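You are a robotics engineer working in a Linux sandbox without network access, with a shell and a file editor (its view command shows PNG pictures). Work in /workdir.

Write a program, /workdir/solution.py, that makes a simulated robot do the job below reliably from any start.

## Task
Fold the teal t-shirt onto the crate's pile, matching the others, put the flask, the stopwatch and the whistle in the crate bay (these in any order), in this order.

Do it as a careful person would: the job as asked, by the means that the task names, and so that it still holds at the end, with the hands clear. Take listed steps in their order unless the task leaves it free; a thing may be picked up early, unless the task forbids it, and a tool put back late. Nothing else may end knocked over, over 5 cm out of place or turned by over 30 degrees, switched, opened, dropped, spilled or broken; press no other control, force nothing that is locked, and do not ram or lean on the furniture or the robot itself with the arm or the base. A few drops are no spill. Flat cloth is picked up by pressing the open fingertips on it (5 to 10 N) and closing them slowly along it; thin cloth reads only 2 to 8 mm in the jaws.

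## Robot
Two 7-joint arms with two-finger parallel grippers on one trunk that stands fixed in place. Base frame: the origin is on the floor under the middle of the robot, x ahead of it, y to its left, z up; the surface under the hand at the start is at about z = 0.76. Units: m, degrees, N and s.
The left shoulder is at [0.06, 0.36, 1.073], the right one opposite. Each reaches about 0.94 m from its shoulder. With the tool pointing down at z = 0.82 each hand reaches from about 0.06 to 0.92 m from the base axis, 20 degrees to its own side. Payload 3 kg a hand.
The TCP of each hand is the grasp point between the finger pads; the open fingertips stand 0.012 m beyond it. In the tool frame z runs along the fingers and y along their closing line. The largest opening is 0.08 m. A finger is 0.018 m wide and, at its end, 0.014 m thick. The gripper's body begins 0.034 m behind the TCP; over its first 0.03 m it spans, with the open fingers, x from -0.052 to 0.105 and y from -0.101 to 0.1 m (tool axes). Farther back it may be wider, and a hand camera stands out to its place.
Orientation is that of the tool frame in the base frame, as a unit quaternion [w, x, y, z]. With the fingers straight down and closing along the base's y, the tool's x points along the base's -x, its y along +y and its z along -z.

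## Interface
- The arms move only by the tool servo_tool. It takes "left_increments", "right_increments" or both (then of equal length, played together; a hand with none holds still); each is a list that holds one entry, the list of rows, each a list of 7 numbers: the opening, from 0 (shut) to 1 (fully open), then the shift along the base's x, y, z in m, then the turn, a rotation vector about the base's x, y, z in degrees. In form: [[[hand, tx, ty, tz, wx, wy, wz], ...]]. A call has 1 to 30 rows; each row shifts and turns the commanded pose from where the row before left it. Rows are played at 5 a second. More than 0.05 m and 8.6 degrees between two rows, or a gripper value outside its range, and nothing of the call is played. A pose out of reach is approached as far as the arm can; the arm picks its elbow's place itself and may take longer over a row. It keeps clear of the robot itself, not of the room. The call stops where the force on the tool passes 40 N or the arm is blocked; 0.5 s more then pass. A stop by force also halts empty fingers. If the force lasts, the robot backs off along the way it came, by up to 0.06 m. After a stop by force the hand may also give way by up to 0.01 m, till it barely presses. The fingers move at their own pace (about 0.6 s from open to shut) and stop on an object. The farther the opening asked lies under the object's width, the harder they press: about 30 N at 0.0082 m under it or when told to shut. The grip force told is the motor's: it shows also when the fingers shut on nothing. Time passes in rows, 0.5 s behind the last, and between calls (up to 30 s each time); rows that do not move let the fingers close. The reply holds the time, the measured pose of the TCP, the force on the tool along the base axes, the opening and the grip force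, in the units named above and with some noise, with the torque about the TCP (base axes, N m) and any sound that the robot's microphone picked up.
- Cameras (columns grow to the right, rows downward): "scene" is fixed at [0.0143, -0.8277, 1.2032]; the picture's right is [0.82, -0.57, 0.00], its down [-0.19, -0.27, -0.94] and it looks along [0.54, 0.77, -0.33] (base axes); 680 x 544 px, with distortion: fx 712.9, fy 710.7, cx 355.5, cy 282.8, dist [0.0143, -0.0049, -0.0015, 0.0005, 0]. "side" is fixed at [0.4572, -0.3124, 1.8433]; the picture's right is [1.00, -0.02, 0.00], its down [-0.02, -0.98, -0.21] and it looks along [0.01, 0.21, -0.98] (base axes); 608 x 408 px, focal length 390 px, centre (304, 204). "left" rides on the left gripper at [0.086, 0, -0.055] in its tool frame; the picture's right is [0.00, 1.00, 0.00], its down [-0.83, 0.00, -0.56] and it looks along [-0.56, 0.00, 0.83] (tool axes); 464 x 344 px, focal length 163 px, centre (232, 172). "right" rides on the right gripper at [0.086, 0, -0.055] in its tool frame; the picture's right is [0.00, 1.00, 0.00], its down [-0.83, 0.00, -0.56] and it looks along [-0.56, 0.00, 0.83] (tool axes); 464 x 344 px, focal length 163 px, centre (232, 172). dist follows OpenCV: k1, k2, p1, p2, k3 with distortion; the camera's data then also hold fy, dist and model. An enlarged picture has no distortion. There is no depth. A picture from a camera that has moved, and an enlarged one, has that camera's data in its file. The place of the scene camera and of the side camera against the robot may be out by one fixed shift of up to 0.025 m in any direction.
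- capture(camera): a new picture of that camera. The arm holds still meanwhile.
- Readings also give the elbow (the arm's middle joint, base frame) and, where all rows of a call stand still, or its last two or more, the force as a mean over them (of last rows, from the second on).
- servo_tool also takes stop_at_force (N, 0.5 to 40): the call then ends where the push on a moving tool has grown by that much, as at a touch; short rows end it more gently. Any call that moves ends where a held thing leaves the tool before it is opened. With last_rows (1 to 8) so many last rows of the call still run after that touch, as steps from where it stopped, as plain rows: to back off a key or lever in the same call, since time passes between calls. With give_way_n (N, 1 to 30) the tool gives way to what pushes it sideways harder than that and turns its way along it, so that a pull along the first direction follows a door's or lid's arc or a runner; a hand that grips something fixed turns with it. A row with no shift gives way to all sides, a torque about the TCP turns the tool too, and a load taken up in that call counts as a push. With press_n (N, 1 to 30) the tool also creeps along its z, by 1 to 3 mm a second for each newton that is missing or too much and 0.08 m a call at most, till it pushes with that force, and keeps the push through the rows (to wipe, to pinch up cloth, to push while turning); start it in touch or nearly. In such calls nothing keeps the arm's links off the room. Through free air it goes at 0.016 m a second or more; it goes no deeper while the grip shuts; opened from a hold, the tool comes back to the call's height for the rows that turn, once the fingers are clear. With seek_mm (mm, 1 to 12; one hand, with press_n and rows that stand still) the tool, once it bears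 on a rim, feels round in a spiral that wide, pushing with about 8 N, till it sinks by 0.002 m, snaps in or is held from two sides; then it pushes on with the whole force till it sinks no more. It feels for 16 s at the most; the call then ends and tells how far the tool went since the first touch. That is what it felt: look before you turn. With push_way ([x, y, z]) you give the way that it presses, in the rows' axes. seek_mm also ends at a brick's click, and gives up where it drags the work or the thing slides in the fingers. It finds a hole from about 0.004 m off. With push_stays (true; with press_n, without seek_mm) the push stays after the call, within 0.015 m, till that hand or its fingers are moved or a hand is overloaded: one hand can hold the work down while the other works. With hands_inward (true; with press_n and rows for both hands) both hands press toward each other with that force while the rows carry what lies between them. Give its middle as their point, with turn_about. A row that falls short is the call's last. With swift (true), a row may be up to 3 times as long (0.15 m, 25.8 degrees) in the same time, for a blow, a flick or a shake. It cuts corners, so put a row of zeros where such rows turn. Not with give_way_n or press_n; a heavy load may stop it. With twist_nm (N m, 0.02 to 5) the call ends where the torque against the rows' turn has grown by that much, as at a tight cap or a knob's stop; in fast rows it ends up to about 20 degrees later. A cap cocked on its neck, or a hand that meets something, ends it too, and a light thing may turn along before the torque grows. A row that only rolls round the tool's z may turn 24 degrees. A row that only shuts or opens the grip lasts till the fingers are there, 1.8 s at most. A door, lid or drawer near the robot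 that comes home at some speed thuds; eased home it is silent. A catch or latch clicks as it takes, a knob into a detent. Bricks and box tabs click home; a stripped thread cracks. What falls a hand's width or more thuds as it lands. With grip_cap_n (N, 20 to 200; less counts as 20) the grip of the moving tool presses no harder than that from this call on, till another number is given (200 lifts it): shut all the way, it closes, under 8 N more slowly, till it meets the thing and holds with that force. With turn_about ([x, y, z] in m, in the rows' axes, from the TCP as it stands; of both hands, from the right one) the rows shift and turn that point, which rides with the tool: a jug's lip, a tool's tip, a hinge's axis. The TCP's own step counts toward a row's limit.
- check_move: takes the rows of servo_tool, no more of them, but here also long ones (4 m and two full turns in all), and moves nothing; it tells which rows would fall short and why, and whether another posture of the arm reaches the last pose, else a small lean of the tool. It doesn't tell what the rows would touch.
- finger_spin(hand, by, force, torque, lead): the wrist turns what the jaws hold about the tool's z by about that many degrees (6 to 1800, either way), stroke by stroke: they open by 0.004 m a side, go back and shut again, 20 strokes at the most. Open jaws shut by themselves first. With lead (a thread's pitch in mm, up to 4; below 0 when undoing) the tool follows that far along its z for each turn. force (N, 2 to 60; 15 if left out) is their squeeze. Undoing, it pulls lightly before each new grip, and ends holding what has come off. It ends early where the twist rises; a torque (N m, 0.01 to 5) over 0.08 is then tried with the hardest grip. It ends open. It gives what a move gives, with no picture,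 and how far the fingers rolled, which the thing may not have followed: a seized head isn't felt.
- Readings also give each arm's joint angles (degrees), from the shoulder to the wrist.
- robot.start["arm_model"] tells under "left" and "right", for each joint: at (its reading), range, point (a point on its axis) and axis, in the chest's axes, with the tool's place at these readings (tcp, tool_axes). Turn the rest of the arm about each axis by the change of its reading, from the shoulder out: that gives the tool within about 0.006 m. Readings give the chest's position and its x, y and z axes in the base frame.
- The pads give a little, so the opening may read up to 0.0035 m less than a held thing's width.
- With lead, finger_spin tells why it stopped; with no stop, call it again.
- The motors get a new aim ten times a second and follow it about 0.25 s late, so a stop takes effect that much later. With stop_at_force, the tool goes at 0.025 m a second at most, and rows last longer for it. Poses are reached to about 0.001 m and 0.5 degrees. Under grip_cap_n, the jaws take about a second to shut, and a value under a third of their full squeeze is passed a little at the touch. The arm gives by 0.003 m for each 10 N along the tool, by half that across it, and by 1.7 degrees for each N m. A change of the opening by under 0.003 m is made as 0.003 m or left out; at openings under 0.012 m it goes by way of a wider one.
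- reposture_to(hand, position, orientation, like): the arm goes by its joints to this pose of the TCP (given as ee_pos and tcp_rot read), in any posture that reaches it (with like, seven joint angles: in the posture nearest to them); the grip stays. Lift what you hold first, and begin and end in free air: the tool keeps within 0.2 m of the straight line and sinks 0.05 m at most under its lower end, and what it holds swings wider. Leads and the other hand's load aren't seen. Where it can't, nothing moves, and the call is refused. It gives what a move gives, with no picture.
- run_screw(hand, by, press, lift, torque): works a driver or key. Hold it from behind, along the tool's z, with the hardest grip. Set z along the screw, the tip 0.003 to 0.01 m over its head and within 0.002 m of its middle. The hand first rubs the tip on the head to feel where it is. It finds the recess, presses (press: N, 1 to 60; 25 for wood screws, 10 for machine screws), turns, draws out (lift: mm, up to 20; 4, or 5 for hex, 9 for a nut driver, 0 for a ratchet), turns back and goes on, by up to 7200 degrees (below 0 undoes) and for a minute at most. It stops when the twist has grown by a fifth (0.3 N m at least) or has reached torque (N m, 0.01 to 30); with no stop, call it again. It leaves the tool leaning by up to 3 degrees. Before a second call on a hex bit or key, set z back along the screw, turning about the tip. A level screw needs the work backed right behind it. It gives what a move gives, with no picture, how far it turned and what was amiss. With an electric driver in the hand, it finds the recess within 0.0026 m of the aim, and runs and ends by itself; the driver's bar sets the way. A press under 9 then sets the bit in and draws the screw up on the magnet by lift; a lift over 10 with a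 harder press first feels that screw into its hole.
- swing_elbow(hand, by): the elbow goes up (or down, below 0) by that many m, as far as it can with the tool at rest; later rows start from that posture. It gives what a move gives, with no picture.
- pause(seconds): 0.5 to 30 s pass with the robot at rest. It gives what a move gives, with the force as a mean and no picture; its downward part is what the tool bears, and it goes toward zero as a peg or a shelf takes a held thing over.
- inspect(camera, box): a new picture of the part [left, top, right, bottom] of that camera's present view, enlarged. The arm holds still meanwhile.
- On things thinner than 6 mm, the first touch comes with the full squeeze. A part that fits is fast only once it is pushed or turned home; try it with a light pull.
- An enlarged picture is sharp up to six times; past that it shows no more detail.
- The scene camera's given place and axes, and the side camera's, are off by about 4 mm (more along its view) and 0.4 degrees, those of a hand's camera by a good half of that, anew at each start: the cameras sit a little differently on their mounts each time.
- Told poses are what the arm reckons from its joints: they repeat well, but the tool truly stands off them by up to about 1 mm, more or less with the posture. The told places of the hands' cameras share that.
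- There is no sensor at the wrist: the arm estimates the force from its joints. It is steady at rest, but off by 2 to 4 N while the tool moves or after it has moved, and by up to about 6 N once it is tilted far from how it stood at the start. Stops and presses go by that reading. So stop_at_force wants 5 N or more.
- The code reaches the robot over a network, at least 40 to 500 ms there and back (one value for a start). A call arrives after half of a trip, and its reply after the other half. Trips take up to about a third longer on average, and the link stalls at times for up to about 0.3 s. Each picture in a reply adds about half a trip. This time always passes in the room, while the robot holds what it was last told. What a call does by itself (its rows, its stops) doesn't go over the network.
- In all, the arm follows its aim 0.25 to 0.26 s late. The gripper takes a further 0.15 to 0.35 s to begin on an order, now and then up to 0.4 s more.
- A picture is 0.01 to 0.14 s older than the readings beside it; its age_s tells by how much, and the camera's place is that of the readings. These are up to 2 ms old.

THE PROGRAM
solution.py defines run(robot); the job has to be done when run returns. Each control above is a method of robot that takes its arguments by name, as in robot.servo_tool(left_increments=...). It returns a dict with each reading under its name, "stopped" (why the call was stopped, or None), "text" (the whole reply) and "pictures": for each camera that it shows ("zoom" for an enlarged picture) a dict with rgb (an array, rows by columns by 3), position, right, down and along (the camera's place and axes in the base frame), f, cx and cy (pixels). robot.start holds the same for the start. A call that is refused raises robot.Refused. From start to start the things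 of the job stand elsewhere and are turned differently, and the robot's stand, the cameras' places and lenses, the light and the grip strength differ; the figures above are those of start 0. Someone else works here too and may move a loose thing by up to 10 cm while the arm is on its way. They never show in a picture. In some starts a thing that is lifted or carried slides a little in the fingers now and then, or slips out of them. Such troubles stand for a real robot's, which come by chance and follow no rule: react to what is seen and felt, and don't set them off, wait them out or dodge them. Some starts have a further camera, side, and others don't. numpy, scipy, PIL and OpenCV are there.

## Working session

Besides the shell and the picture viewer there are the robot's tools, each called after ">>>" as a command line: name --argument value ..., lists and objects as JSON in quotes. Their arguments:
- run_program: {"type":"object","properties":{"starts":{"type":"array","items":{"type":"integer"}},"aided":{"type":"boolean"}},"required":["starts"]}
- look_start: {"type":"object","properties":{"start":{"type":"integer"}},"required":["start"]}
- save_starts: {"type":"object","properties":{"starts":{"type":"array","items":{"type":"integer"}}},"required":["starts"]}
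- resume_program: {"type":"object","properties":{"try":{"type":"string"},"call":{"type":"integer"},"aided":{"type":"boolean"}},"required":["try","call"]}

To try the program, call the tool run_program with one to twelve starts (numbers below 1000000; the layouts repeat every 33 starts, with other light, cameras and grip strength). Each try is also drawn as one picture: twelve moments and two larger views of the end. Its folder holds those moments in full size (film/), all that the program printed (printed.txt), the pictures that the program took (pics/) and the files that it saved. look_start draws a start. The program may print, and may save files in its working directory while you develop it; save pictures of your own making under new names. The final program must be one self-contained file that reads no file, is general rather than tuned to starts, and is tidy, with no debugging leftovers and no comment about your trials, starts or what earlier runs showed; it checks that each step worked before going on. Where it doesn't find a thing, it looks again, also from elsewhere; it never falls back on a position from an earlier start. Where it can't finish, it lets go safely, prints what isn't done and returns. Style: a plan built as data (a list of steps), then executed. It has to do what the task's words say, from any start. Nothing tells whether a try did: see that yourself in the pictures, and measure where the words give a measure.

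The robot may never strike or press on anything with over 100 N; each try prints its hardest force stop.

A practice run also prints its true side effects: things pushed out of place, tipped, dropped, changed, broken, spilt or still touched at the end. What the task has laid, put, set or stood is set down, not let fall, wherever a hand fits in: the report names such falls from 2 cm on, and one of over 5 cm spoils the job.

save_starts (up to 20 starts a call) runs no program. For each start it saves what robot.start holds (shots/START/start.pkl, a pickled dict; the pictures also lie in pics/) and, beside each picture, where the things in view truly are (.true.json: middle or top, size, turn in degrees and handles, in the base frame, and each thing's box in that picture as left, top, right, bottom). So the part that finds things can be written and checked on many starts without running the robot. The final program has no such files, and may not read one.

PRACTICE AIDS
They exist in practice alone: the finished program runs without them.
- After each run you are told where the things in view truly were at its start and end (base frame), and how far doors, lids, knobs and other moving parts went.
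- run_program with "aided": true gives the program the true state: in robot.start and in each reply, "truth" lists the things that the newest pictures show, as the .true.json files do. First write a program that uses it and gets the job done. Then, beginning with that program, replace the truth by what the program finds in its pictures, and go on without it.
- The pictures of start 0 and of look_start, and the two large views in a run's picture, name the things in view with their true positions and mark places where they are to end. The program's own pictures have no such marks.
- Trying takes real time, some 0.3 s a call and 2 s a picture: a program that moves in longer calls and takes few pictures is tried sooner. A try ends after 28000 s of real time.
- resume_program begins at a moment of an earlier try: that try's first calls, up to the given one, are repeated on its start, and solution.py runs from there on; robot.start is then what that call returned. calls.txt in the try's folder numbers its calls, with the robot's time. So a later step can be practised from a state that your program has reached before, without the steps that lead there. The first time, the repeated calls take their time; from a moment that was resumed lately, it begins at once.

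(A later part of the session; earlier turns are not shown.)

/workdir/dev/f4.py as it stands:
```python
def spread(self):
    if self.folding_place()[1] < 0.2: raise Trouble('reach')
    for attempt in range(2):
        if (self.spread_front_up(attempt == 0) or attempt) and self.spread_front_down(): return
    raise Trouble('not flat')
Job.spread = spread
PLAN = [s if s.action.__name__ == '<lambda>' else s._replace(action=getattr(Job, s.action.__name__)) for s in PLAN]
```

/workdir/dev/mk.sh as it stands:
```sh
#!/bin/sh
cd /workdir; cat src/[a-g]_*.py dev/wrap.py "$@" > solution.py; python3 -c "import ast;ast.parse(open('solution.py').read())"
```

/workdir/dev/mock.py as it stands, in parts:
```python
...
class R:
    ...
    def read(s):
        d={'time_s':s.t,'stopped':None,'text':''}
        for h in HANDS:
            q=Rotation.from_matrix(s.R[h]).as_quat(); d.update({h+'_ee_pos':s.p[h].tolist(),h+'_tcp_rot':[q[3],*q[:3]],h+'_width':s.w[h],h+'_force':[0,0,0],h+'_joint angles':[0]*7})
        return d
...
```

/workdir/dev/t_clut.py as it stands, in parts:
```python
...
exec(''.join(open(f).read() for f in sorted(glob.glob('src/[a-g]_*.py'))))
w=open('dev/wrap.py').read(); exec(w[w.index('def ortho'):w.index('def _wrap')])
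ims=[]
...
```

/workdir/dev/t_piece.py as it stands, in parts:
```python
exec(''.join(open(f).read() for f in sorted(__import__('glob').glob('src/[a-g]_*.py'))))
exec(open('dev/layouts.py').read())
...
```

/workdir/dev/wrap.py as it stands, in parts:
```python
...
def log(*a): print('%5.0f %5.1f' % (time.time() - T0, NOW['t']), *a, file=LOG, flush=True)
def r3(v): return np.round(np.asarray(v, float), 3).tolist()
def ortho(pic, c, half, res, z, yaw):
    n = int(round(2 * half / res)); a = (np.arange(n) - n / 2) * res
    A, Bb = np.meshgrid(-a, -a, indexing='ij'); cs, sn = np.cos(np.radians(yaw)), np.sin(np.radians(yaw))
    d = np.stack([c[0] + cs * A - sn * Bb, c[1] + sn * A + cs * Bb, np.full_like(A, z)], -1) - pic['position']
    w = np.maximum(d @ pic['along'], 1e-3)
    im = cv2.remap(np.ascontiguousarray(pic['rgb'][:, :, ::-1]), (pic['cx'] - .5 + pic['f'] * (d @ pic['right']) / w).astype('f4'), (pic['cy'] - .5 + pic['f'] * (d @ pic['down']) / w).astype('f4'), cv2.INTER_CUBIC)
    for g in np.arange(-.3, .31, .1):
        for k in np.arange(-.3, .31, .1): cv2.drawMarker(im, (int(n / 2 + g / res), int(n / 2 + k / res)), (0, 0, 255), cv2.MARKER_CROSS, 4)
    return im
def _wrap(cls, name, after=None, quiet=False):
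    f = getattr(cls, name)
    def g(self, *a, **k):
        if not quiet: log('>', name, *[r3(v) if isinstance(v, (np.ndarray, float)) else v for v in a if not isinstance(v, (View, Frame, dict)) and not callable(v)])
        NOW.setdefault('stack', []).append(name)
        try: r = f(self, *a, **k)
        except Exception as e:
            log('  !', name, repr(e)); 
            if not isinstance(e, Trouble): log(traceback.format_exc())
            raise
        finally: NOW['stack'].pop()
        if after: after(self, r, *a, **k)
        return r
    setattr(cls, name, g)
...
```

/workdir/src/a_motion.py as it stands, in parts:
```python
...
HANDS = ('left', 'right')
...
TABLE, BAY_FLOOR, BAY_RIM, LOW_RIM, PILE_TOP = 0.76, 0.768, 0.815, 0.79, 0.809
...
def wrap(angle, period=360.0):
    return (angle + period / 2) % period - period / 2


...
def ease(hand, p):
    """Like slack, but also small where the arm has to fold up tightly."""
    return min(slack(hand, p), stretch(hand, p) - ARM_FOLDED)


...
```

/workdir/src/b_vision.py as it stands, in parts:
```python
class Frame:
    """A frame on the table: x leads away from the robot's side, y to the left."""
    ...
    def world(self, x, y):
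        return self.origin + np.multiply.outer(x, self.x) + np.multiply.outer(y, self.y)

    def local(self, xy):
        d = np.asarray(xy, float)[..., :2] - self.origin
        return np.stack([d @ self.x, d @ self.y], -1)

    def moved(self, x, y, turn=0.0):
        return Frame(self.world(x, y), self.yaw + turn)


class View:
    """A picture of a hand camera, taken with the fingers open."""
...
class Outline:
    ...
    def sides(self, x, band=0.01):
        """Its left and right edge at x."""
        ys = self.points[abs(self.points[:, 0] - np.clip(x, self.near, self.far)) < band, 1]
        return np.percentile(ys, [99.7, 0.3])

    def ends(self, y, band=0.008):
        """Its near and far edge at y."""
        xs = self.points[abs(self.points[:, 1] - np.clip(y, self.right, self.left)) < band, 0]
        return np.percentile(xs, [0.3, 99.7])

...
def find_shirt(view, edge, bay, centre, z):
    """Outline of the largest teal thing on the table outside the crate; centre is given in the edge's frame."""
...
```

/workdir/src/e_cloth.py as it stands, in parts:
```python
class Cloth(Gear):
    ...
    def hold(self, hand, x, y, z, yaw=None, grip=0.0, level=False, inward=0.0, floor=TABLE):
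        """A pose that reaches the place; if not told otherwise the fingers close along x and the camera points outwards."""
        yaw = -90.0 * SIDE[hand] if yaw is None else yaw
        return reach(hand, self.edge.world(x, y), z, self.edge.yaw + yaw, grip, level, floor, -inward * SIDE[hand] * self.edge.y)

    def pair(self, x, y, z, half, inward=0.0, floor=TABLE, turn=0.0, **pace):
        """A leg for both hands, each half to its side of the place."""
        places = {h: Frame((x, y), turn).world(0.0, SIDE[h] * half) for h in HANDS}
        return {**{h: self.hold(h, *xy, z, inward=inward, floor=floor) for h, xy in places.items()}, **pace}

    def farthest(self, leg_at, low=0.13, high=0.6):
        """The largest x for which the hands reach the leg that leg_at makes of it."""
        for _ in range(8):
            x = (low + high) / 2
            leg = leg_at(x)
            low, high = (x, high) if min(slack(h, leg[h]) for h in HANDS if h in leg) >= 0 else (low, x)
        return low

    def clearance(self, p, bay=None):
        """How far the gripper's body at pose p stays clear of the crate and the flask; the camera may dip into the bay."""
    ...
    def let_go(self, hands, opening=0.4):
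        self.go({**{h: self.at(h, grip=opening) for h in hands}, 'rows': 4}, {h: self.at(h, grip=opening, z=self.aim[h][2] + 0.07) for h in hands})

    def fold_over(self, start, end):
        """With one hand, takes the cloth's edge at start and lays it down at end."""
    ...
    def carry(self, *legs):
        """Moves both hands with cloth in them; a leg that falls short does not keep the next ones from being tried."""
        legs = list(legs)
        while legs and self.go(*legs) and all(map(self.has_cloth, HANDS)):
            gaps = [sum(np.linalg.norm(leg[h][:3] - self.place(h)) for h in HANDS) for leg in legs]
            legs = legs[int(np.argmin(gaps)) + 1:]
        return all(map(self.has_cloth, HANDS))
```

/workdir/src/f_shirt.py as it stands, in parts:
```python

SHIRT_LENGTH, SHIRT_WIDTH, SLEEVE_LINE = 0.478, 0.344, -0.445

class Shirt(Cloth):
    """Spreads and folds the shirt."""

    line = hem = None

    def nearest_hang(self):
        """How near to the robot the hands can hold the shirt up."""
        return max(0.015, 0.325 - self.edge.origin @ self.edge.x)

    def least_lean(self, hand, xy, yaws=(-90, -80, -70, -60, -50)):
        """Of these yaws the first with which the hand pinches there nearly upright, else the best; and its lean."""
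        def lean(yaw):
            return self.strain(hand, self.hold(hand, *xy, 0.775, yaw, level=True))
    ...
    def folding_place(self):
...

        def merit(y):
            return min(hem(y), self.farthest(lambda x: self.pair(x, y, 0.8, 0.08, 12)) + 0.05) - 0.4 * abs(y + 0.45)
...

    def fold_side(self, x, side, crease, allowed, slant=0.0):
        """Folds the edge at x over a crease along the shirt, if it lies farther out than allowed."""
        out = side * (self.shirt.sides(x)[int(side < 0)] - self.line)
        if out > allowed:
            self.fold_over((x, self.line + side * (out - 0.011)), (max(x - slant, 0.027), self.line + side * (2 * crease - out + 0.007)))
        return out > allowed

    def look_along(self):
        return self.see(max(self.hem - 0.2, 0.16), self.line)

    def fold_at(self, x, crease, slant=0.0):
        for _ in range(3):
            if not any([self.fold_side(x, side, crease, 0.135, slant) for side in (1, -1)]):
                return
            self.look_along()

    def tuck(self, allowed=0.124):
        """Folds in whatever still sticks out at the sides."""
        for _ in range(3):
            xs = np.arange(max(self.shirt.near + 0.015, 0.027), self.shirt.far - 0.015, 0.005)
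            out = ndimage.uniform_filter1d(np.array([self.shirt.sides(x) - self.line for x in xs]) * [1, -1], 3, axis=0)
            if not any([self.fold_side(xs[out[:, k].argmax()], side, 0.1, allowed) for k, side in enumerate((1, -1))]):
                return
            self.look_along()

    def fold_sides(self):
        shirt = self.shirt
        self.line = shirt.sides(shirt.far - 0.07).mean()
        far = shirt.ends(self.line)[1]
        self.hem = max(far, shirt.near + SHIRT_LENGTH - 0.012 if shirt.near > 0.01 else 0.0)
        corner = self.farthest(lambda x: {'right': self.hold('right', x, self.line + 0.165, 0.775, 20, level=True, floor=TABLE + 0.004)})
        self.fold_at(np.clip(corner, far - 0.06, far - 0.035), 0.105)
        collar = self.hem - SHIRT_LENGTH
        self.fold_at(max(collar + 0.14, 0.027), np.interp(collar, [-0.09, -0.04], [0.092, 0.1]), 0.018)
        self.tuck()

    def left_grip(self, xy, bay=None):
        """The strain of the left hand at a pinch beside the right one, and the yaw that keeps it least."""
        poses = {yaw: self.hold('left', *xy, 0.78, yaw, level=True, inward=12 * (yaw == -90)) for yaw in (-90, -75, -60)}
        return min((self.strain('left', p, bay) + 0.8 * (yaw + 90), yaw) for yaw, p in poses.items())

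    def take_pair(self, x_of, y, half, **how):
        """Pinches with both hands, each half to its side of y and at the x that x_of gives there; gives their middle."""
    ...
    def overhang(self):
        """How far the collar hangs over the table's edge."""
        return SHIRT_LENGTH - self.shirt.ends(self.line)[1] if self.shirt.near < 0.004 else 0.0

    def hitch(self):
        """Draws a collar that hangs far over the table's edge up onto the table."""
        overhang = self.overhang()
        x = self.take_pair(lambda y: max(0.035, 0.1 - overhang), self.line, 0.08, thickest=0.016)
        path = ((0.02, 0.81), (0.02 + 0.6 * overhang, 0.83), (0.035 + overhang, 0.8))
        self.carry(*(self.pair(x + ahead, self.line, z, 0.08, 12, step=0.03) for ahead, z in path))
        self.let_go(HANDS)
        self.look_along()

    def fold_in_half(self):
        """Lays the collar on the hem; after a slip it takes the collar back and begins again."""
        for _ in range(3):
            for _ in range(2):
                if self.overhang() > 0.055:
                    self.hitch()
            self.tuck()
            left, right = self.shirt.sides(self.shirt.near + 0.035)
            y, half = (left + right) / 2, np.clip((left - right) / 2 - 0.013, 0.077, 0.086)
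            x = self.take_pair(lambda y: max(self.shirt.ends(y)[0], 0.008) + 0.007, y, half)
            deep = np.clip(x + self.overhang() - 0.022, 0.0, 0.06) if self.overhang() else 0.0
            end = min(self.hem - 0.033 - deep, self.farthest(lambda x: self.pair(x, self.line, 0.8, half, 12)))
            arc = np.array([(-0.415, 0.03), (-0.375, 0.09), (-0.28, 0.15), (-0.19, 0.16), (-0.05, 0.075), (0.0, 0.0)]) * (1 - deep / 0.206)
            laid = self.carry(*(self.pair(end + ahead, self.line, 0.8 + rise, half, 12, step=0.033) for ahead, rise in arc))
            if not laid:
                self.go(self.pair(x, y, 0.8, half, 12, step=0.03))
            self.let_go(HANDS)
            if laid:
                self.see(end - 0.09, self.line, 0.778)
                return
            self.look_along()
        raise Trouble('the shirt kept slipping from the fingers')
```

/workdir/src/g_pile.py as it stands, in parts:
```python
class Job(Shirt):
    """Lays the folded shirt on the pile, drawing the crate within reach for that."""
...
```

View /workdir/tmp/a.png

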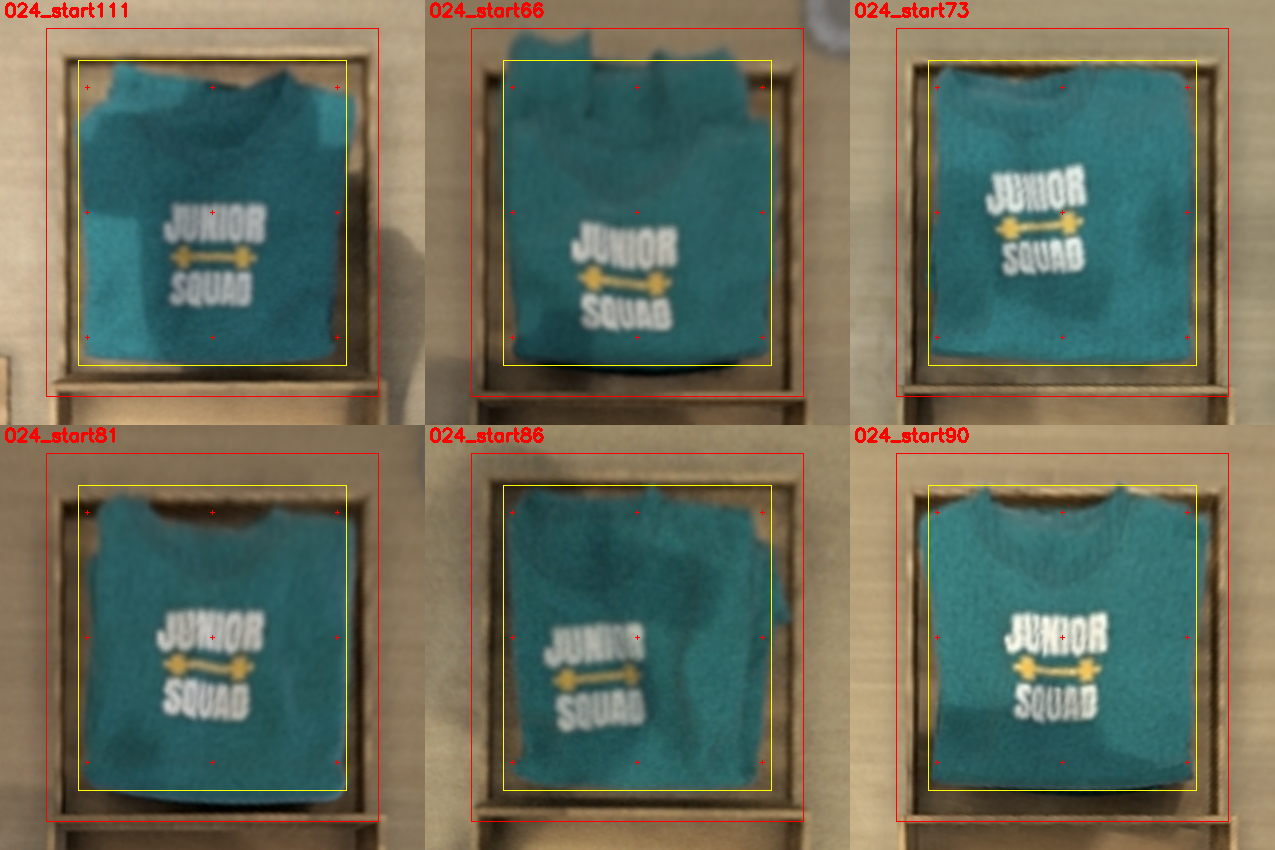

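```bash
cd /workdir && cat > dev/strip.py <<'E'
import glob,pickle,sys
exec(''.join(open(f).read() for f in sorted(glob.glob('src/[a-g]_*.py'))))
w=open('dev/wrap.py').read(); exec(w[w.index('def ortho'):w.index('def _wrap')])
rows=[]; tags=sys.argv[1].split(',')
for s in sys.argv[2:]:
    ims=[]
    for f in sorted(glob.glob(f'runs/{s}/*.pkl')):
        if not any(k in f.split('/')[-1] for k in tags): continue
        d=pickle.load(open(f,'rb')); e=Frame(*d['edge']); c=e.local(d['xy'])
        im=ortho(d['pic'],e.world(0.26,c[1]),0.3,0.0016,0.77,e.yaw).copy(); im=np.clip(im*(125/np.median(im)),0,255).astype('u1')
        cv2.putText(im,s[9:]+' '+f.split('/')[-1][:-4],(4,16),0,.55,(0,0,255),2); ims.append(im)
    rows.append(ims)
n=max(map(len,rows)); cv2.imwrite('tmp/a.png',np.vstack([np.hstack(r+[r[0]*0]*(n-len(r))) for r in rows]))
E
python3 dev/strip.py front_down,fold_sides,tuck,hitch,fold_in_half 024_start66 024_start73 024_start86; for s in 66 73 86; do echo == $s; awk '/> spread_front_down/{p=1} /> draw_crate/{p=0} p' runs/024_start$s/log.txt | grep -E 'fold_over|PINCH|SEEN|hitch|STOPPED|half' | sed 's/np.float64//g; s/\(\.[0-9][0-9][0-9]\)[0-9][0-9]*/\1/g; s/flask \[[^]]*\]//' | cut -c13-200; done
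```

```text
== 66
PINCH left w0.005 z0.774 lean[0. 0.] yaw-90 right w0.003 z0.774 lean[0. 0.] yaw90
SEEN x [-0.002, 0.432] y [-0.18, -0.58] sides [[-237, -557], [-180, -578], [-216, -556], [-220, -558], [-222, -560]]  print 0 
> fold_over ((0.388), (-0.232)) ((0.388), (-0.340))
PINCH right w0.003 z0.776 lean[17.  6.] yaw20
> fold_over ((0.388), (-0.548)) ((0.388), (-0.436))
PINCH right w0.002 z0.774 lean[0. 0.] yaw0
SEEN x [0.002, 0.446] y [-0.194, -0.564] sides [[-271, -518], [-188, -558], [-244, -504], [-301, -492], [-310, -484]]  print 0 
> fold_over ((0.091), (-0.213)) ((0.073), (-0.372))
PINCH right w0.002 z0.774 lean[0. 0.] yaw20
> fold_over ((0.091), (-0.560)) ((0.073), (-0.413))
PINCH right w0.003 z0.775 lean[0. 0.] yaw0
SEEN x [-0.0, 0.444] y [-0.298, -0.491] sides [[-306, -482], [-304, -490], [-300, -490], [-297, -490], [-308, -486]]  print 0 
> fold_in_half
PINCH left w0.007 z0.777 lean[ -0. -12.] yaw-90 right w0.007 z0.777 lean[ 0. 12.] yaw90
PINCH left w0.009 z0.776 lean[ -0. -12.] yaw-90 right w0.003 z0.777 lean[ 0. 12.] yaw90
SEEN x [0.207, 0.425] y [-0.296, -0.492] sides [[-296, -494], [-298, -490], [-298, -488], [-300, -486], [-305, -482]]  print 1048 [0.278, -0.382]
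== 73
PINCH left w0.003 z0.773 lean[0. 0.] yaw-90 right w0.003 z0.774 lean[0. 0.] yaw90
SEEN x [0.006, 0.458] y [-0.182, -0.59] sides [[-248, -544], [-180, -588], [-214, -558], [-218, -558], [-218, -562]]  print 0 
> fold_over ((0.421), (-0.228)) ((0.421), (-0.344))
PINCH right w0.001 z0.776 lean[0. 0.] yaw64
PINCH right w0.003 z0.776 lean[0. 0.] yaw64
> fold_over ((0.421), (-0.552)) ((0.421), (-0.432))
PINCH right w0.002 z0.774 lean[0. 0.] yaw-0
SEEN x [0.014, 0.484] y [-0.189, -0.568] sides [[-283, -523], [-184, -562], [-228, -500], [-286, -492], [-314, -488]]  print 0 
> fold_over ((0.118), (-0.200)) ((0.100), (-0.383))
PINCH right w0.002 z0.775 lean[0. 0.] yaw40
> fold_over ((0.118), (-0.561)) ((0.100), (-0.414))
PINCH right w0.003 z0.776 lean[0. 0.] yaw-0
SEEN x [0.012, 0.484] y [-0.294, -0.498] sides [[-314, -496], [-302, -500], [-296, -498], [-292, -494], [-307, -488]]  print 0 
> fold_in_half
PINCH left w0.008 z0.777 lean[ -0. -12.] yaw-90 right w0.009 z0.777 lean[ 0. 12.] yaw90
PINCH left w0.003 z0.776 lean[ -0. -12.] yaw-90 right w0.004 z0.776 lean[ 0. 12.] yaw90
SEEN x [0.166, 0.41] y [-0.286, -0.496] sides [[-282, -490], [-286, -492], [-297, -496], [-310, -496], [-316, -480]]  print 651 [0.285, -0.378]
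== 86
PINCH left w0.003 z0.774 lean[0. 0.] yaw-91 right w0.002 z0.774 lean[0. 2.] yaw89
SEEN x [0.058, 0.538] y [-0.21, -0.614] sides [[-284, -574], [-214, -602], [-244, -582], [-252, -586], [-254, -587]]  print 0 
> fold_over ((0.497), (-0.266)) ((0.497), (-0.372))
PINCH right w0.006 z0.774 lean[0. 0.] yaw-1
PINCH right w0.003 z0.774 lean[0. 0.] yaw-1
> fold_over ((0.497), (-0.576)) ((0.497), (-0.474))
PINCH right w0.006 z0.774 lean[0. 0.] yaw-1
PINCH right w0.002 z0.774 lean[0. 0.] yaw-1
SEEN x [0.07, 0.545] y [-0.211, -0.603] sides [[-301, -561], [-209, -589], [-261, -539], [-293, -533], [-331, -527]]  print 0 
> fold_over ((0.194), (-0.215)) ((0.176), (-0.434))
PINCH right w0.006 z0.776 lean[0. 0.] yaw39
PINCH right w0.004 z0.775 lean[0. 0.] yaw39
> fold_over ((0.194), (-0.581)) ((0.176), (-0.459))
PINCH right w0.003 z0.775 lean[0. 0.] yaw-1
SEEN x [0.066, 0.546] y [-0.335, -0.533] sides [[-345, -535], [-339, -531], [-335, -527], [-337, -529], [-335, -519]]  print 0 
> fold_in_half
PINCH left w0.001 z0.776 lean[0. 0.] yaw-76 right w0.002 z0.778 lean[ 0. 26.] yaw89
SEEN x [0.264, 0.5] y [-0.333, -0.533] sides [[-329, -527], [-337, -533], [-335, -533], [-337, -535], [-337, -529]]  print 852 [0.354, -0.408]
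```

View /workdir/tmp/a.png

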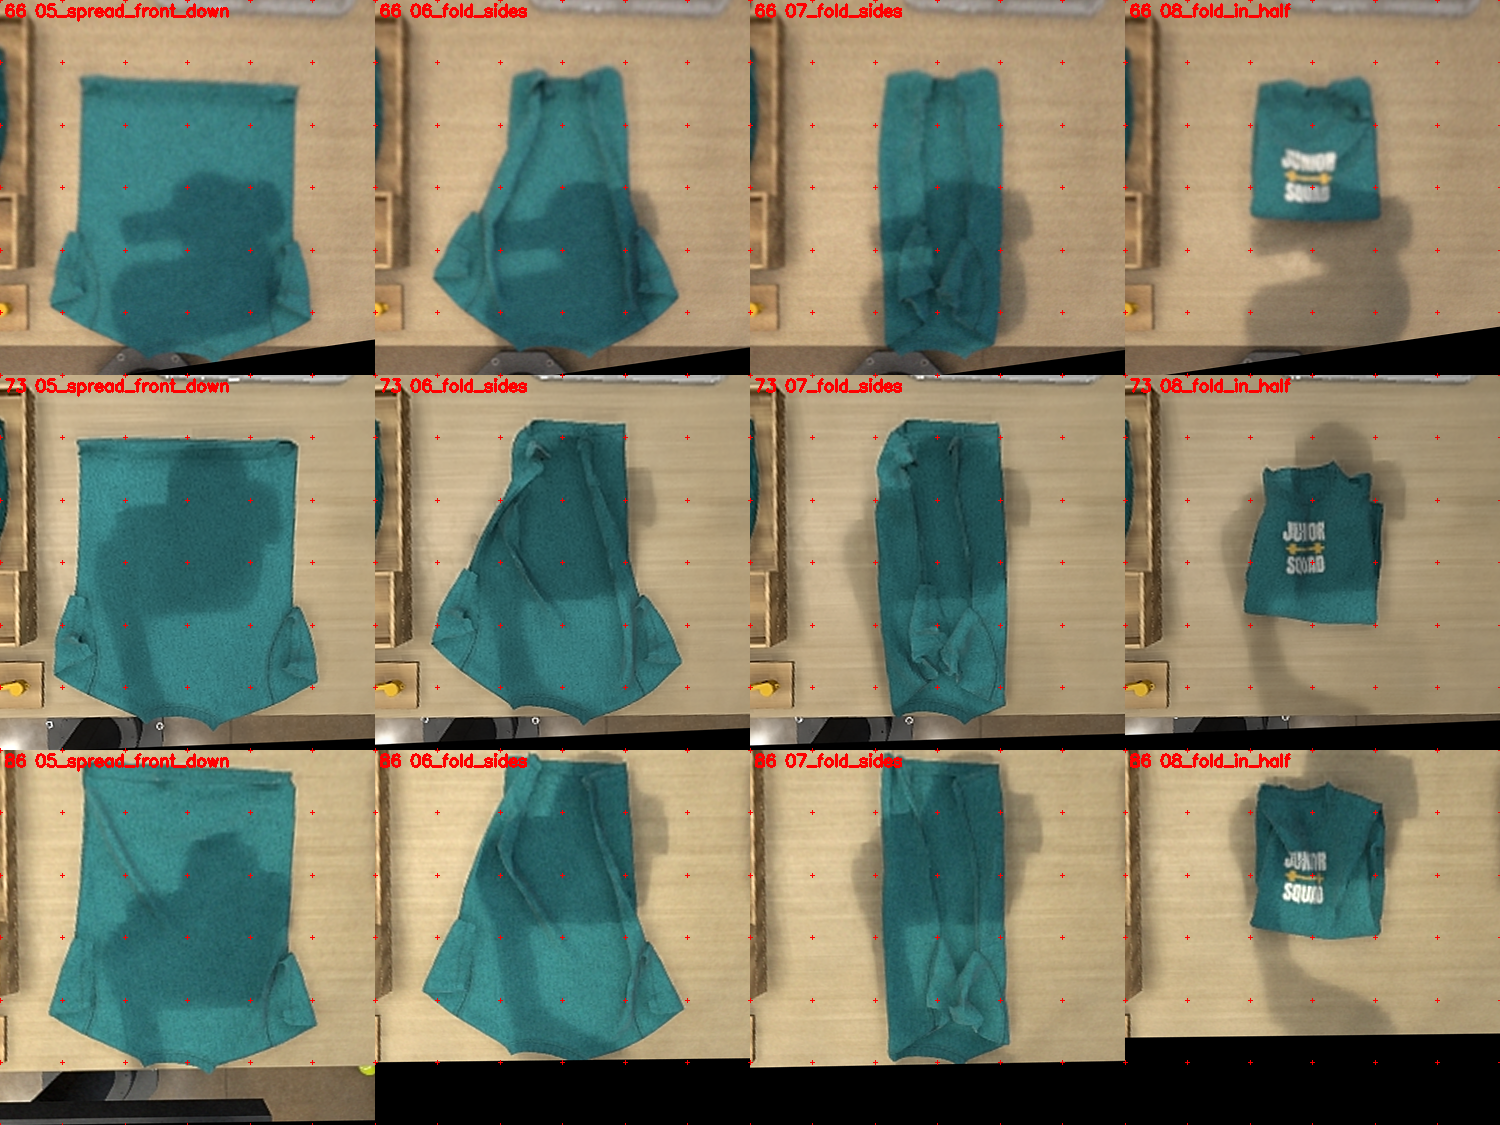

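```bash
cd /workdir && cat > dev/stats.py <<'E'
import glob,pickle,re,sys
exec(''.join(open(f).read() for f in sorted(glob.glob('src/[a-g]_*.py'))))
def O(f,z=0.768):
    d=pickle.load(open(f,'rb')); e=Frame(*d['edge']); return find_shirt(View(d['pic']),e,Frame(*d['bay']),e.local(d['xy']),z)
for r in sorted(sum([glob.glob(f'runs/{a}_*') for a in sys.argv[1:]],[])):
    a,b,c=(sorted(glob.glob(f'{r}/*_{t}.pkl')) for t in('spread_front_down','fold_sides','fold_in_half'))
    if not(a and b and c): continue
    A,B,C=O(a[-1]),O(b[-1]),O(c[-1],.778)
    xs=np.linspace(A.far-.19,A.far-.05,8); k=np.polyfit(xs,[A.sides(x).mean() for x in xs],1); ax=lambda x:np.polyval(k,x)
    L=open(r+'/log.txt').read(); L=L[L.index('> fold_sides'):L.index('> fold_in_half')]
    yaws=[re.findall(r'PINCH (.)\w+ .*yaw(-?\d+)',p)[-1] for p in L.split('> fold_over')[1:] if 'PINCH' in p]
    x0=max(A.near,0)+.03; h=-np.diff(A.sides(x0))[0]/2
    s=lambda x:np.round((B.sides(x)-ax(x))*1000).astype(int).tolist()
    print(r[5:].replace('_start',' ').ljust(8),'far %.3f/%.3f near %.3f half %.3f sh-ax %3.0f skew %4.1f'%(A.far,B.far,A.near,h,1000*(A.sides(x0).mean()-ax(x0)),np.degrees(k[0])),'sh',s(B.near+.035),'mid',s(B.far-.24),'hem',s(B.far-.04),' '.join(h+y for h,y in yaws),'| print %.3f %3.0f'%(C.printed.mean(0)[0]-C.near,1000*(C.printed.mean(0)[1]-(C.left+C.right)/2)) if len(C.printed) else '')
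E
python3 dev/stats.py 020 021 023 024
```

```text
020 0    far 0.440/0.468 near -0.004 half 0.183 sh-ax  -6 skew -0.2 sh [85, -109] mid [91, -107] hem [88, -102] r0 r0 r0 r0 | print 0.111   1
020 10   far 0.394/0.406 near -0.004 half 0.221 sh-ax  14 skew -0.2 sh [97, -103] mid [98, -110] hem [67, -102] r0 r0 r0 r0 | print 0.097   7
020 19   far 0.368/0.382 near -0.004 half 0.206 sh-ax   3 skew -0.8 sh [99, -95] mid [104, -108] hem [105, -99] r180 r0 r0 r0 | print 0.102   7
020 27   far 0.518/0.540 near 0.074 half 0.145 sh-ax -18 skew -1.9 sh [73, -108] mid [88, -98] hem [99, -101] r0 r0 r0 r0 | print 0.084   9
020 29   far 0.520/0.538 near 0.068 half 0.150 sh-ax  -5 skew -0.2 sh [84, -104] mid [81, -109] hem [70, -104] r-0 r-0 r-0 r-0 | print 0.102  11
020 4    far 0.480/0.496 near 0.032 half 0.156 sh-ax  -8 skew -0.9 sh [85, -105] mid [95, -109] hem [100, -98] r180 r0 r0 r0 | print 0.105   3
021 34   far 0.360/0.360 near -0.004 half 0.199 sh-ax  -2 skew -2.3 sh [80, -103] mid [91, -109] hem [93, -109] r180 r0 r0 r0 | print 0.116  15
021 36   far 0.348/0.352 near -0.004 half 0.202 sh-ax  -2 skew  0.0 sh [82, -96] mid [96, -100] hem [98, -102] r180 r0 r0 r0 | print 0.116   8
021 39   far 0.490/0.508 near 0.022 half 0.154 sh-ax -10 skew -1.1 sh [82, -99] mid [80, -112] hem [119, -99] r20 r0 r40 r0 | print 0.107   6
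021 45   far 0.452/0.462 near 0.008 half 0.150 sh-ax  24 skew  2.6 sh [93, -99] mid [107, -161] hem [102, -112] l0 r0 r0 r0 
021 50   far 0.386/0.410 near -0.004 half 0.225 sh-ax  12 skew -1.8 sh [72, -106] mid [86, -106] hem [95, -101] r20 r0 r0 r0 | print 0.100  10
021 62   far 0.514/0.540 near 0.066 half 0.148 sh-ax   5 skew  0.7 sh [85, -87] mid [81, -95] hem [70, -106] r0 r0 r65 r0 | print 0.085   9
023 40   far 0.456/0.458 near -0.004 half 0.193 sh-ax  -7 skew -0.6 sh [86, -104] mid [90, -110] hem [98, -106] r66 r0 r40 r0 | print 0.124 -19
023 48   far 0.420/0.420 near -0.004 half 0.217 sh-ax   4 skew -1.1 sh [77, -103] mid [86, -104] hem [86, -98] r20 r-0 r20 r-0 | print 0.095  10
023 57   far 0.426/0.432 near -0.004 half 0.214 sh-ax   2 skew -0.2 sh [92, -108] mid [89, -109] hem [94, -102] l0 r0 r20 r0 | print 0.135   7
023 78   far 0.444/0.450 near -0.004 half 0.181 sh-ax  17 skew  3.6 sh [128, -74] mid [111, -91] hem [94, -114] l0 l0 l0 r0 | print 0.138 -19
024 111  far 0.446/0.450 near -0.004 half 0.210 sh-ax  21 skew  3.8 sh [112, -82] mid [100, -102] hem [81, -105] l0 l0 l0 r0 | print 0.097   0
024 66   far 0.432/0.444 near -0.002 half 0.165 sh-ax -13 skew -1.1 sh [78, -100] mid [87, -105] hem [85, -95] r20 r0 r20 r0 | print 0.072  12
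024 73   far 0.458/0.484 near 0.006 half 0.148 sh-ax -17 skew -1.8 sh [65, -117] mid [89, -113] hem [88, -96] r64 r-0 r40 r-0 | print 0.119  13
024 81   far 0.422/0.442 near -0.004 half 0.207 sh-ax  -6 skew -0.7 sh [83, -107] mid [93, -109] hem [93, -103] r20 r-0 r20 r-0 | print 0.098  17
024 86   far 0.538/0.546 near 0.058 half 0.145 sh-ax -25 skew -2.8 sh [60, -131] mid [80, -112] hem [92, -97] r-1 r-1 r39 r-1 | print 0.090  25
024 90   far 0.426/0.434 near -0.004 half 0.213 sh-ax  -1 skew  0.1 sh [90, -98] mid [97, -107] hem [89, -105] l0 r0 r20 r0 | print 0.078  11
```

```bash
cd /workdir && python3 - <<'E'
p='src/f_shirt.py'; s=open(p).read()
s=s.replace("    line = hem = None\n","    line = skew = hem = collar = None\n")
a=s.index("    def fold_side(self"); b=s.index("    def look_along")
s=s[:a]+'''    def axis(self, x):
        """Where the shirt's middle line lies at x."""
        return self.line + self.skew * (x - self.hem)

    def fold_side(self, x, side, crease, allowed, slant=0.0):
        """Folds the edge at x over a crease along the shirt, if it lies farther out than allowed."""
        y = self.axis(x) + CREASE_DRIFT
        out = side * (self.shirt.sides(x)[int(side < 0)] - y)
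        needed = out + side * CREASE_DRIFT > allowed
        if needed:
            self.fold_over((x, y + side * (out - 0.011)), (max(x - slant, 0.027), y + side * (2 * crease - out + 0.007)))
        return needed

'''+s[b:]
s=s.replace("np.array([self.shirt.sides(x) - self.line for x in xs])","np.array([self.shirt.sides(x) - self.axis(x) for x in xs])")
a=s.index("    def fold_sides(self"); b=s.index("    def left_grip")
s=s[:a]+'''    def measure(self):
        """Takes the flat shirt's middle line, hem and collar; a hem may be rolled under, a collar hang over the edge."""
        shirt = self.shirt
        xs = shirt.far - np.linspace(0.05, 0.19, 8)
        slope, offset = np.polyfit(xs, [shirt.sides(x).mean() for x in xs], 1)
        far, shoulders = shirt.ends(offset + slope * shirt.far)[1], -np.diff(shirt.sides(0.03))[0] / 2
        self.collar = shirt.near if shirt.near > 0.004 else far - SHIRT_LENGTH
        if shoulders < 0.195 and far > 0.41:
            self.collar = max(self.collar, 0.024 - SHOULDER_SLOPE * (shoulders - NECK / 2))
        self.hem = max(far, self.collar + SHIRT_LENGTH - 0.012)
        self.line, self.skew = offset + slope * (far - 0.07), np.clip(0.8 * slope, -0.06, 0.06)
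        return far

    def fold_sides(self):
        far = self.measure()
        corner = self.farthest(lambda x: {'right': self.hold('right', x, self.line + 0.165, 0.775, 20, level=True, floor=TABLE + 0.004)})
        self.fold_at(np.clip(corner, far - 0.06, far - 0.035), 0.106)
        self.fold_at(max(self.collar + 0.135, 0.027), np.interp(self.collar, [-0.09, -0.04], [0.095, 0.102]), 0.018)
        self.tuck()
        self.collar = max(self.collar, self.shirt.ends(self.line)[1] - SHIRT_LENGTH)

'''+s[b:]
s=s.replace("return self.line + self.skew * (x - self.hem)","return self.line + self.skew * (x - self.hem + 0.07)")
s=s.replace("return SHIRT_LENGTH - self.shirt.ends(self.line)[1] if self.shirt.near < 0.004 else 0.0","return max(-self.collar, 0.0) if self.shirt.near < 0.004 else 0.0")
a=s.index("    def hitch(self"); b=s.index("    def fold_in_half")
s=s[:a]+'''    def hitch(self):
        """Draws a collar that hangs far over the table's edge up onto the table."""
        overhang, y = self.overhang(), self.shirt.sides(0.04).mean()
        x = self.take_pair(lambda y: max(0.035, 0.1 - overhang), y, 0.08, thickest=0.016)
        path = ((0.02, 0.81), (0.02 + 0.6 * overhang, 0.83), (0.035 + overhang, 0.8))
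        if self.carry(*(self.pair(x + ahead, y, z, 0.08, 12, step=0.03) for ahead, z in path)):
            self.collar = -0.02
        self.let_go(HANDS)
        self.look_along()

'''+s[b:]
s=s.replace('''            end = min(self.hem - 0.033 - deep, self.farthest(lambda x: self.pair(x, self.line, 0.8, half, 12)))
''','''            goal = self.line + np.clip(y - self.axis(x), -0.015, 0.015)
            end = min(self.hem - 0.033 - deep, self.farthest(lambda x: self.pair(x, goal, 0.8, half, 12)))
''').replace("self.pair(end + ahead, self.line, 0.8 + rise, half, 12, step=0.033)","self.pair(end + ahead, np.interp(ahead, [-0.4, 0.0], [y, goal]), 0.8 + rise, half, 12, step=0.033)")
s=s.replace("SHIRT_LENGTH, SHIRT_WIDTH, SLEEVE_LINE = 0.478, 0.344, -0.445","SHIRT_LENGTH, SHIRT_WIDTH, NECK, SHOULDER_SLOPE = 0.478, 0.344, 0.11, 0.33\nSLEEVE_LINE, CREASE_DRIFT = -0.445, 0.007")
open(p,'w').write(s)
E
sed -n '/def fold_in_half/,$p' src/f_shirt.py; sh dev/mk.sh dev/f4.py && python3 dev/mock.py 2>&1 | tail -3
cat > dev/t_meas.py <<'E'
import glob,pickle,sys
exec(''.join(open(f).read() for f in sorted(glob.glob('src/[a-g]_*.py'))))
for f in sorted(glob.glob('runs/02[0134]_*/*_spread_front_down.pkl')):
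    d=pickle.load(open(f,'rb')); j=Job.__new__(Job); j.bay=Frame(*d['bay']); j.edge=e=Frame(*d['edge'])
    j.shirt=find_shirt(View(d['pic']),e,j.bay,e.local(d['xy']),.768); far=j.measure(); print(f[5:17],'far %.3f hem %.3f collar %.3f line %.3f axis at collar %.3f'%(far,j.hem,j.collar,j.line,j.axis(j.collar)))
E
python3 dev/t_meas.py
```

```text
    def fold_in_half(self):
        """Lays the collar on the hem; after a slip it takes the collar back and begins again."""
        for _ in range(3):
            for _ in range(2):
                if self.overhang() > 0.055:
                    self.hitch()
            self.tuck()
            left, right = self.shirt.sides(self.shirt.near + 0.035)
            y, half = (left + right) / 2, np.clip((left - right) / 2 - 0.013, 0.077, 0.086)
            x = self.take_pair(lambda y: max(self.shirt.ends(y)[0], 0.008) + 0.007, y, half)
            deep = np.clip(x + self.overhang() - 0.022, 0.0, 0.06) if self.overhang() else 0.0
            goal = self.line + np.clip(y - self.axis(x), -0.015, 0.015)
            end = min(self.hem - 0.033 - deep, self.farthest(lambda x: self.pair(x, goal, 0.8, half, 12)))
            arc = np.array([(-0.415, 0.03), (-0.375, 0.09), (-0.28, 0.15), (-0.19, 0.16), (-0.05, 0.075), (0.0, 0.0)]) * (1 - deep / 0.206)
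            laid = self.carry(*(self.pair(end + ahead, np.interp(ahead, [-0.4, 0.0], [y, goal]), 0.8 + rise, half, 12, step=0.033) for ahead, rise in arc))
            if not laid:
                self.go(self.pair(x, y, 0.8, half, 12, step=0.03))
            self.let_go(HANDS)
            if laid:
                self.see(end - 0.09, self.line, 0.778)
                return
            self.look_along()
        raise Trouble('the shirt kept slipping from the fingers')
  File "<string>", line 1173, in g
  File "<string>", line 1120, in check_pile
Trouble: the shirt does not match the pile
020_start0/0 far 0.436 hem 0.448 collar -0.018 line -0.392 axis at collar -0.391
020_start10/ far 0.392 hem 0.392 collar -0.086 line -0.393 axis at collar -0.392
020_start19/ far 0.366 hem 0.366 collar -0.112 line -0.420 axis at collar -0.416
020_start27/ far 0.516 hem 0.540 collar 0.074 line -0.426 axis at collar -0.416
020_start29/ far 0.516 hem 0.534 collar 0.068 line -0.452 axis at collar -0.451
020_start4/0 far 0.478 hem 0.498 collar 0.032 line -0.451 axis at collar -0.446
021_start34/ far 0.356 hem 0.356 collar -0.122 line -0.422 axis at collar -0.408
021_start36/ far 0.348 hem 0.348 collar -0.130 line -0.452 axis at collar -0.452
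021_start39/ far 0.484 hem 0.488 collar 0.022 line -0.452 axis at collar -0.447
021_start45/ far 0.448 hem 0.474 collar 0.008 line -0.553 axis at collar -0.567
021_start50/ far 0.384 hem 0.384 collar -0.094 line -0.392 axis at collar -0.382
021_start62/ far 0.515 hem 0.532 collar 0.066 line -0.459 axis at collar -0.463
023_start40/ far 0.454 hem 0.454 collar -0.022 line -0.393 axis at collar -0.390
023_start48/ far 0.416 hem 0.416 collar -0.062 line -0.389 axis at collar -0.383
023_start53/ far 0.516 hem 0.538 collar 0.072 line -0.456 axis at collar -0.456
023_start53/ far 0.542 hem 0.592 collar 0.126 line -0.450 axis at collar -0.454
023_start57/ far 0.424 hem 0.424 collar -0.054 line -0.419 axis at collar -0.418
023_start78/ far 0.432 hem 0.448 collar -0.018 line -0.495 axis at collar -0.515
024_start111 far 0.440 hem 0.440 collar -0.038 line -0.491 axis at collar -0.512
024_start66/ far 0.430 hem 0.454 collar -0.012 line -0.390 axis at collar -0.384
024_start73/ far 0.456 hem 0.472 collar 0.006 line -0.390 axis at collar -0.380
024_start81/ far 0.422 hem 0.422 collar -0.056 line -0.389 axis at collar -0.385
024_start86/ far 0.532 hem 0.532 collar 0.058 line -0.423 axis at collar -0.407
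024_start90/ far 0.424 hem 0.424 collar -0.054 line -0.419 axis at collar -0.420
```

```bash
cd /workdir && python3 - <<'E'
p='src/f_shirt.py'; s=open(p).read()
s=s.replace("""        self.collar = max(self.collar, self.shirt.ends(self.line)[1] - SHIRT_LENGTH)
""","""        self.hem = max(self.hem, self.shirt.ends(self.line)[1])
        self.collar = max(self.collar, self.hem - SHIRT_LENGTH)
""")
s=s.replace("""        def merit(y):""","""        def merit(y):""")
open(p,'w').write(s)
E
cat > dev/t_28.py <<'E'
exec(''.join(open(f).read() for f in sorted(__import__('glob').glob('src/[a-g]_*.py'))))
j=Job.__new__(Job); j.bay=Frame((.436,-.14),0); j.edge=j.bay.moved(-.185,0); j.flask=None
for y in (-.39,-.37,-.35,-.33,-.31,-.29):
    e=j.farthest(lambda x:j.pair(x,y,0.8,0.08,12),0.0); p=j.pair(e,y,0.8,0.08,12)['left']
    print(y,'hem %.3f'%j.farthest(lambda x: j.pair(x, y, 0.805, 0.156)),'reach %.3f'%e,'clear %.3f'%j.clearance(p),p[4:6].round(),'grip',np.round(j.left_grip(np.array([.05,y+.08]))),'ease r %.3f'%ease('right',j.pair(0.0,y,.83,.08,12)['right']))
E
python3 dev/t_28.py; ls shots | tr '\n' ' '; python3 - <<'E'
import json,glob
for f in glob.glob('/workdir/shots/28/pics/*true.json')[:4]:
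    d=json.load(open(f)); d=d if isinstance(d,list) else d.get('things',d)
    for t in d: print({k:t[k] for k in t if k in('name','middle','turned','turn')})
E
```

```text
-0.39 hem 0.315 reach 0.166 clear 0.062 [ 10. -34.] grip [ 18. -90.] ease r 0.024
-0.37 hem 0.345 reach 0.206 clear 0.041 [ 11. -33.] grip [ 12. -90.] ease r 0.008
-0.35 hem 0.372 reach 0.244 clear 0.021 [ 12. -33.] grip [ 12. -90.] ease r 0.007
-0.33 hem 0.396 reach 0.277 clear 0.001 [ 13. -32.] grip [ 12. -90.] ease r 0.006
-0.31 hem 0.418 reach 0.307 clear -0.019 [ 14. -32.] grip [ 12. -90.] ease r 0.006
-0.29 hem 0.438 reach 0.338 clear -0.036 [ 16. -33.] grip [ 12. -90.] ease r 0.007
0 1 10 11 12 13 14 15 16 17 18 19 2 20 21 22 23 24 25 26 27 28 29 3 30 31 32 33 34 35 4 5 6 7 8 9 {'name': 'teal t-shirt'}
{'name': 'flask'}
{'name': 'crate bay'}
{'name': 'stopwatch'}
{'name': 'whistle'}
{'name': 'squad crate'}
{'name': 'folded teal t-shirt'}
{'name': 'folded teal t-shirt'}
{'name': 'gear board'}
{'name': 'table box right latch'}
{'name': 'teal t-shirt'}
{'name': 'flask'}
{'name': 'crate bay'}
{'name': 'stopwatch'}
{'name': 'whistle'}
{'name': 'squad crate'}
{'name': 'folded teal t-shirt'}
{'name': 'folded teal t-shirt'}
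{'name': 'gear board'}
{'name': 'table box right latch'}
{'name': 'teal t-shirt'}
{'name': 'flask'}
{'name': 'crate bay'}
{'name': 'stopwatch'}
{'name': 'whistle'}
{'name': 'squad crate'}
{'name': 'folded teal t-shirt'}
{'name': 'folded teal t-shirt'}
{'name': 'gear board'}
{'name': 'table box right latch'}
{'name': 'teal t-shirt'}
{'name': 'flask'}
{'name': 'crate bay'}
{'name': 'stopwatch'}
{'name': 'whistle'}
{'name': 'squad crate'}
{'name': 'folded teal t-shirt'}
{'name': 'folded teal t-shirt'}
{'name': 'gear board'}
{'name': 'table box right latch'}
```

```bash
cd /workdir && sh dev/mk.sh dev/f4.py && python3 dev/mock.py 2>&1 | tail -1; cp solution.py tmp/sol_025.py
```

```text
Trouble: the shirt does not match the pile
```

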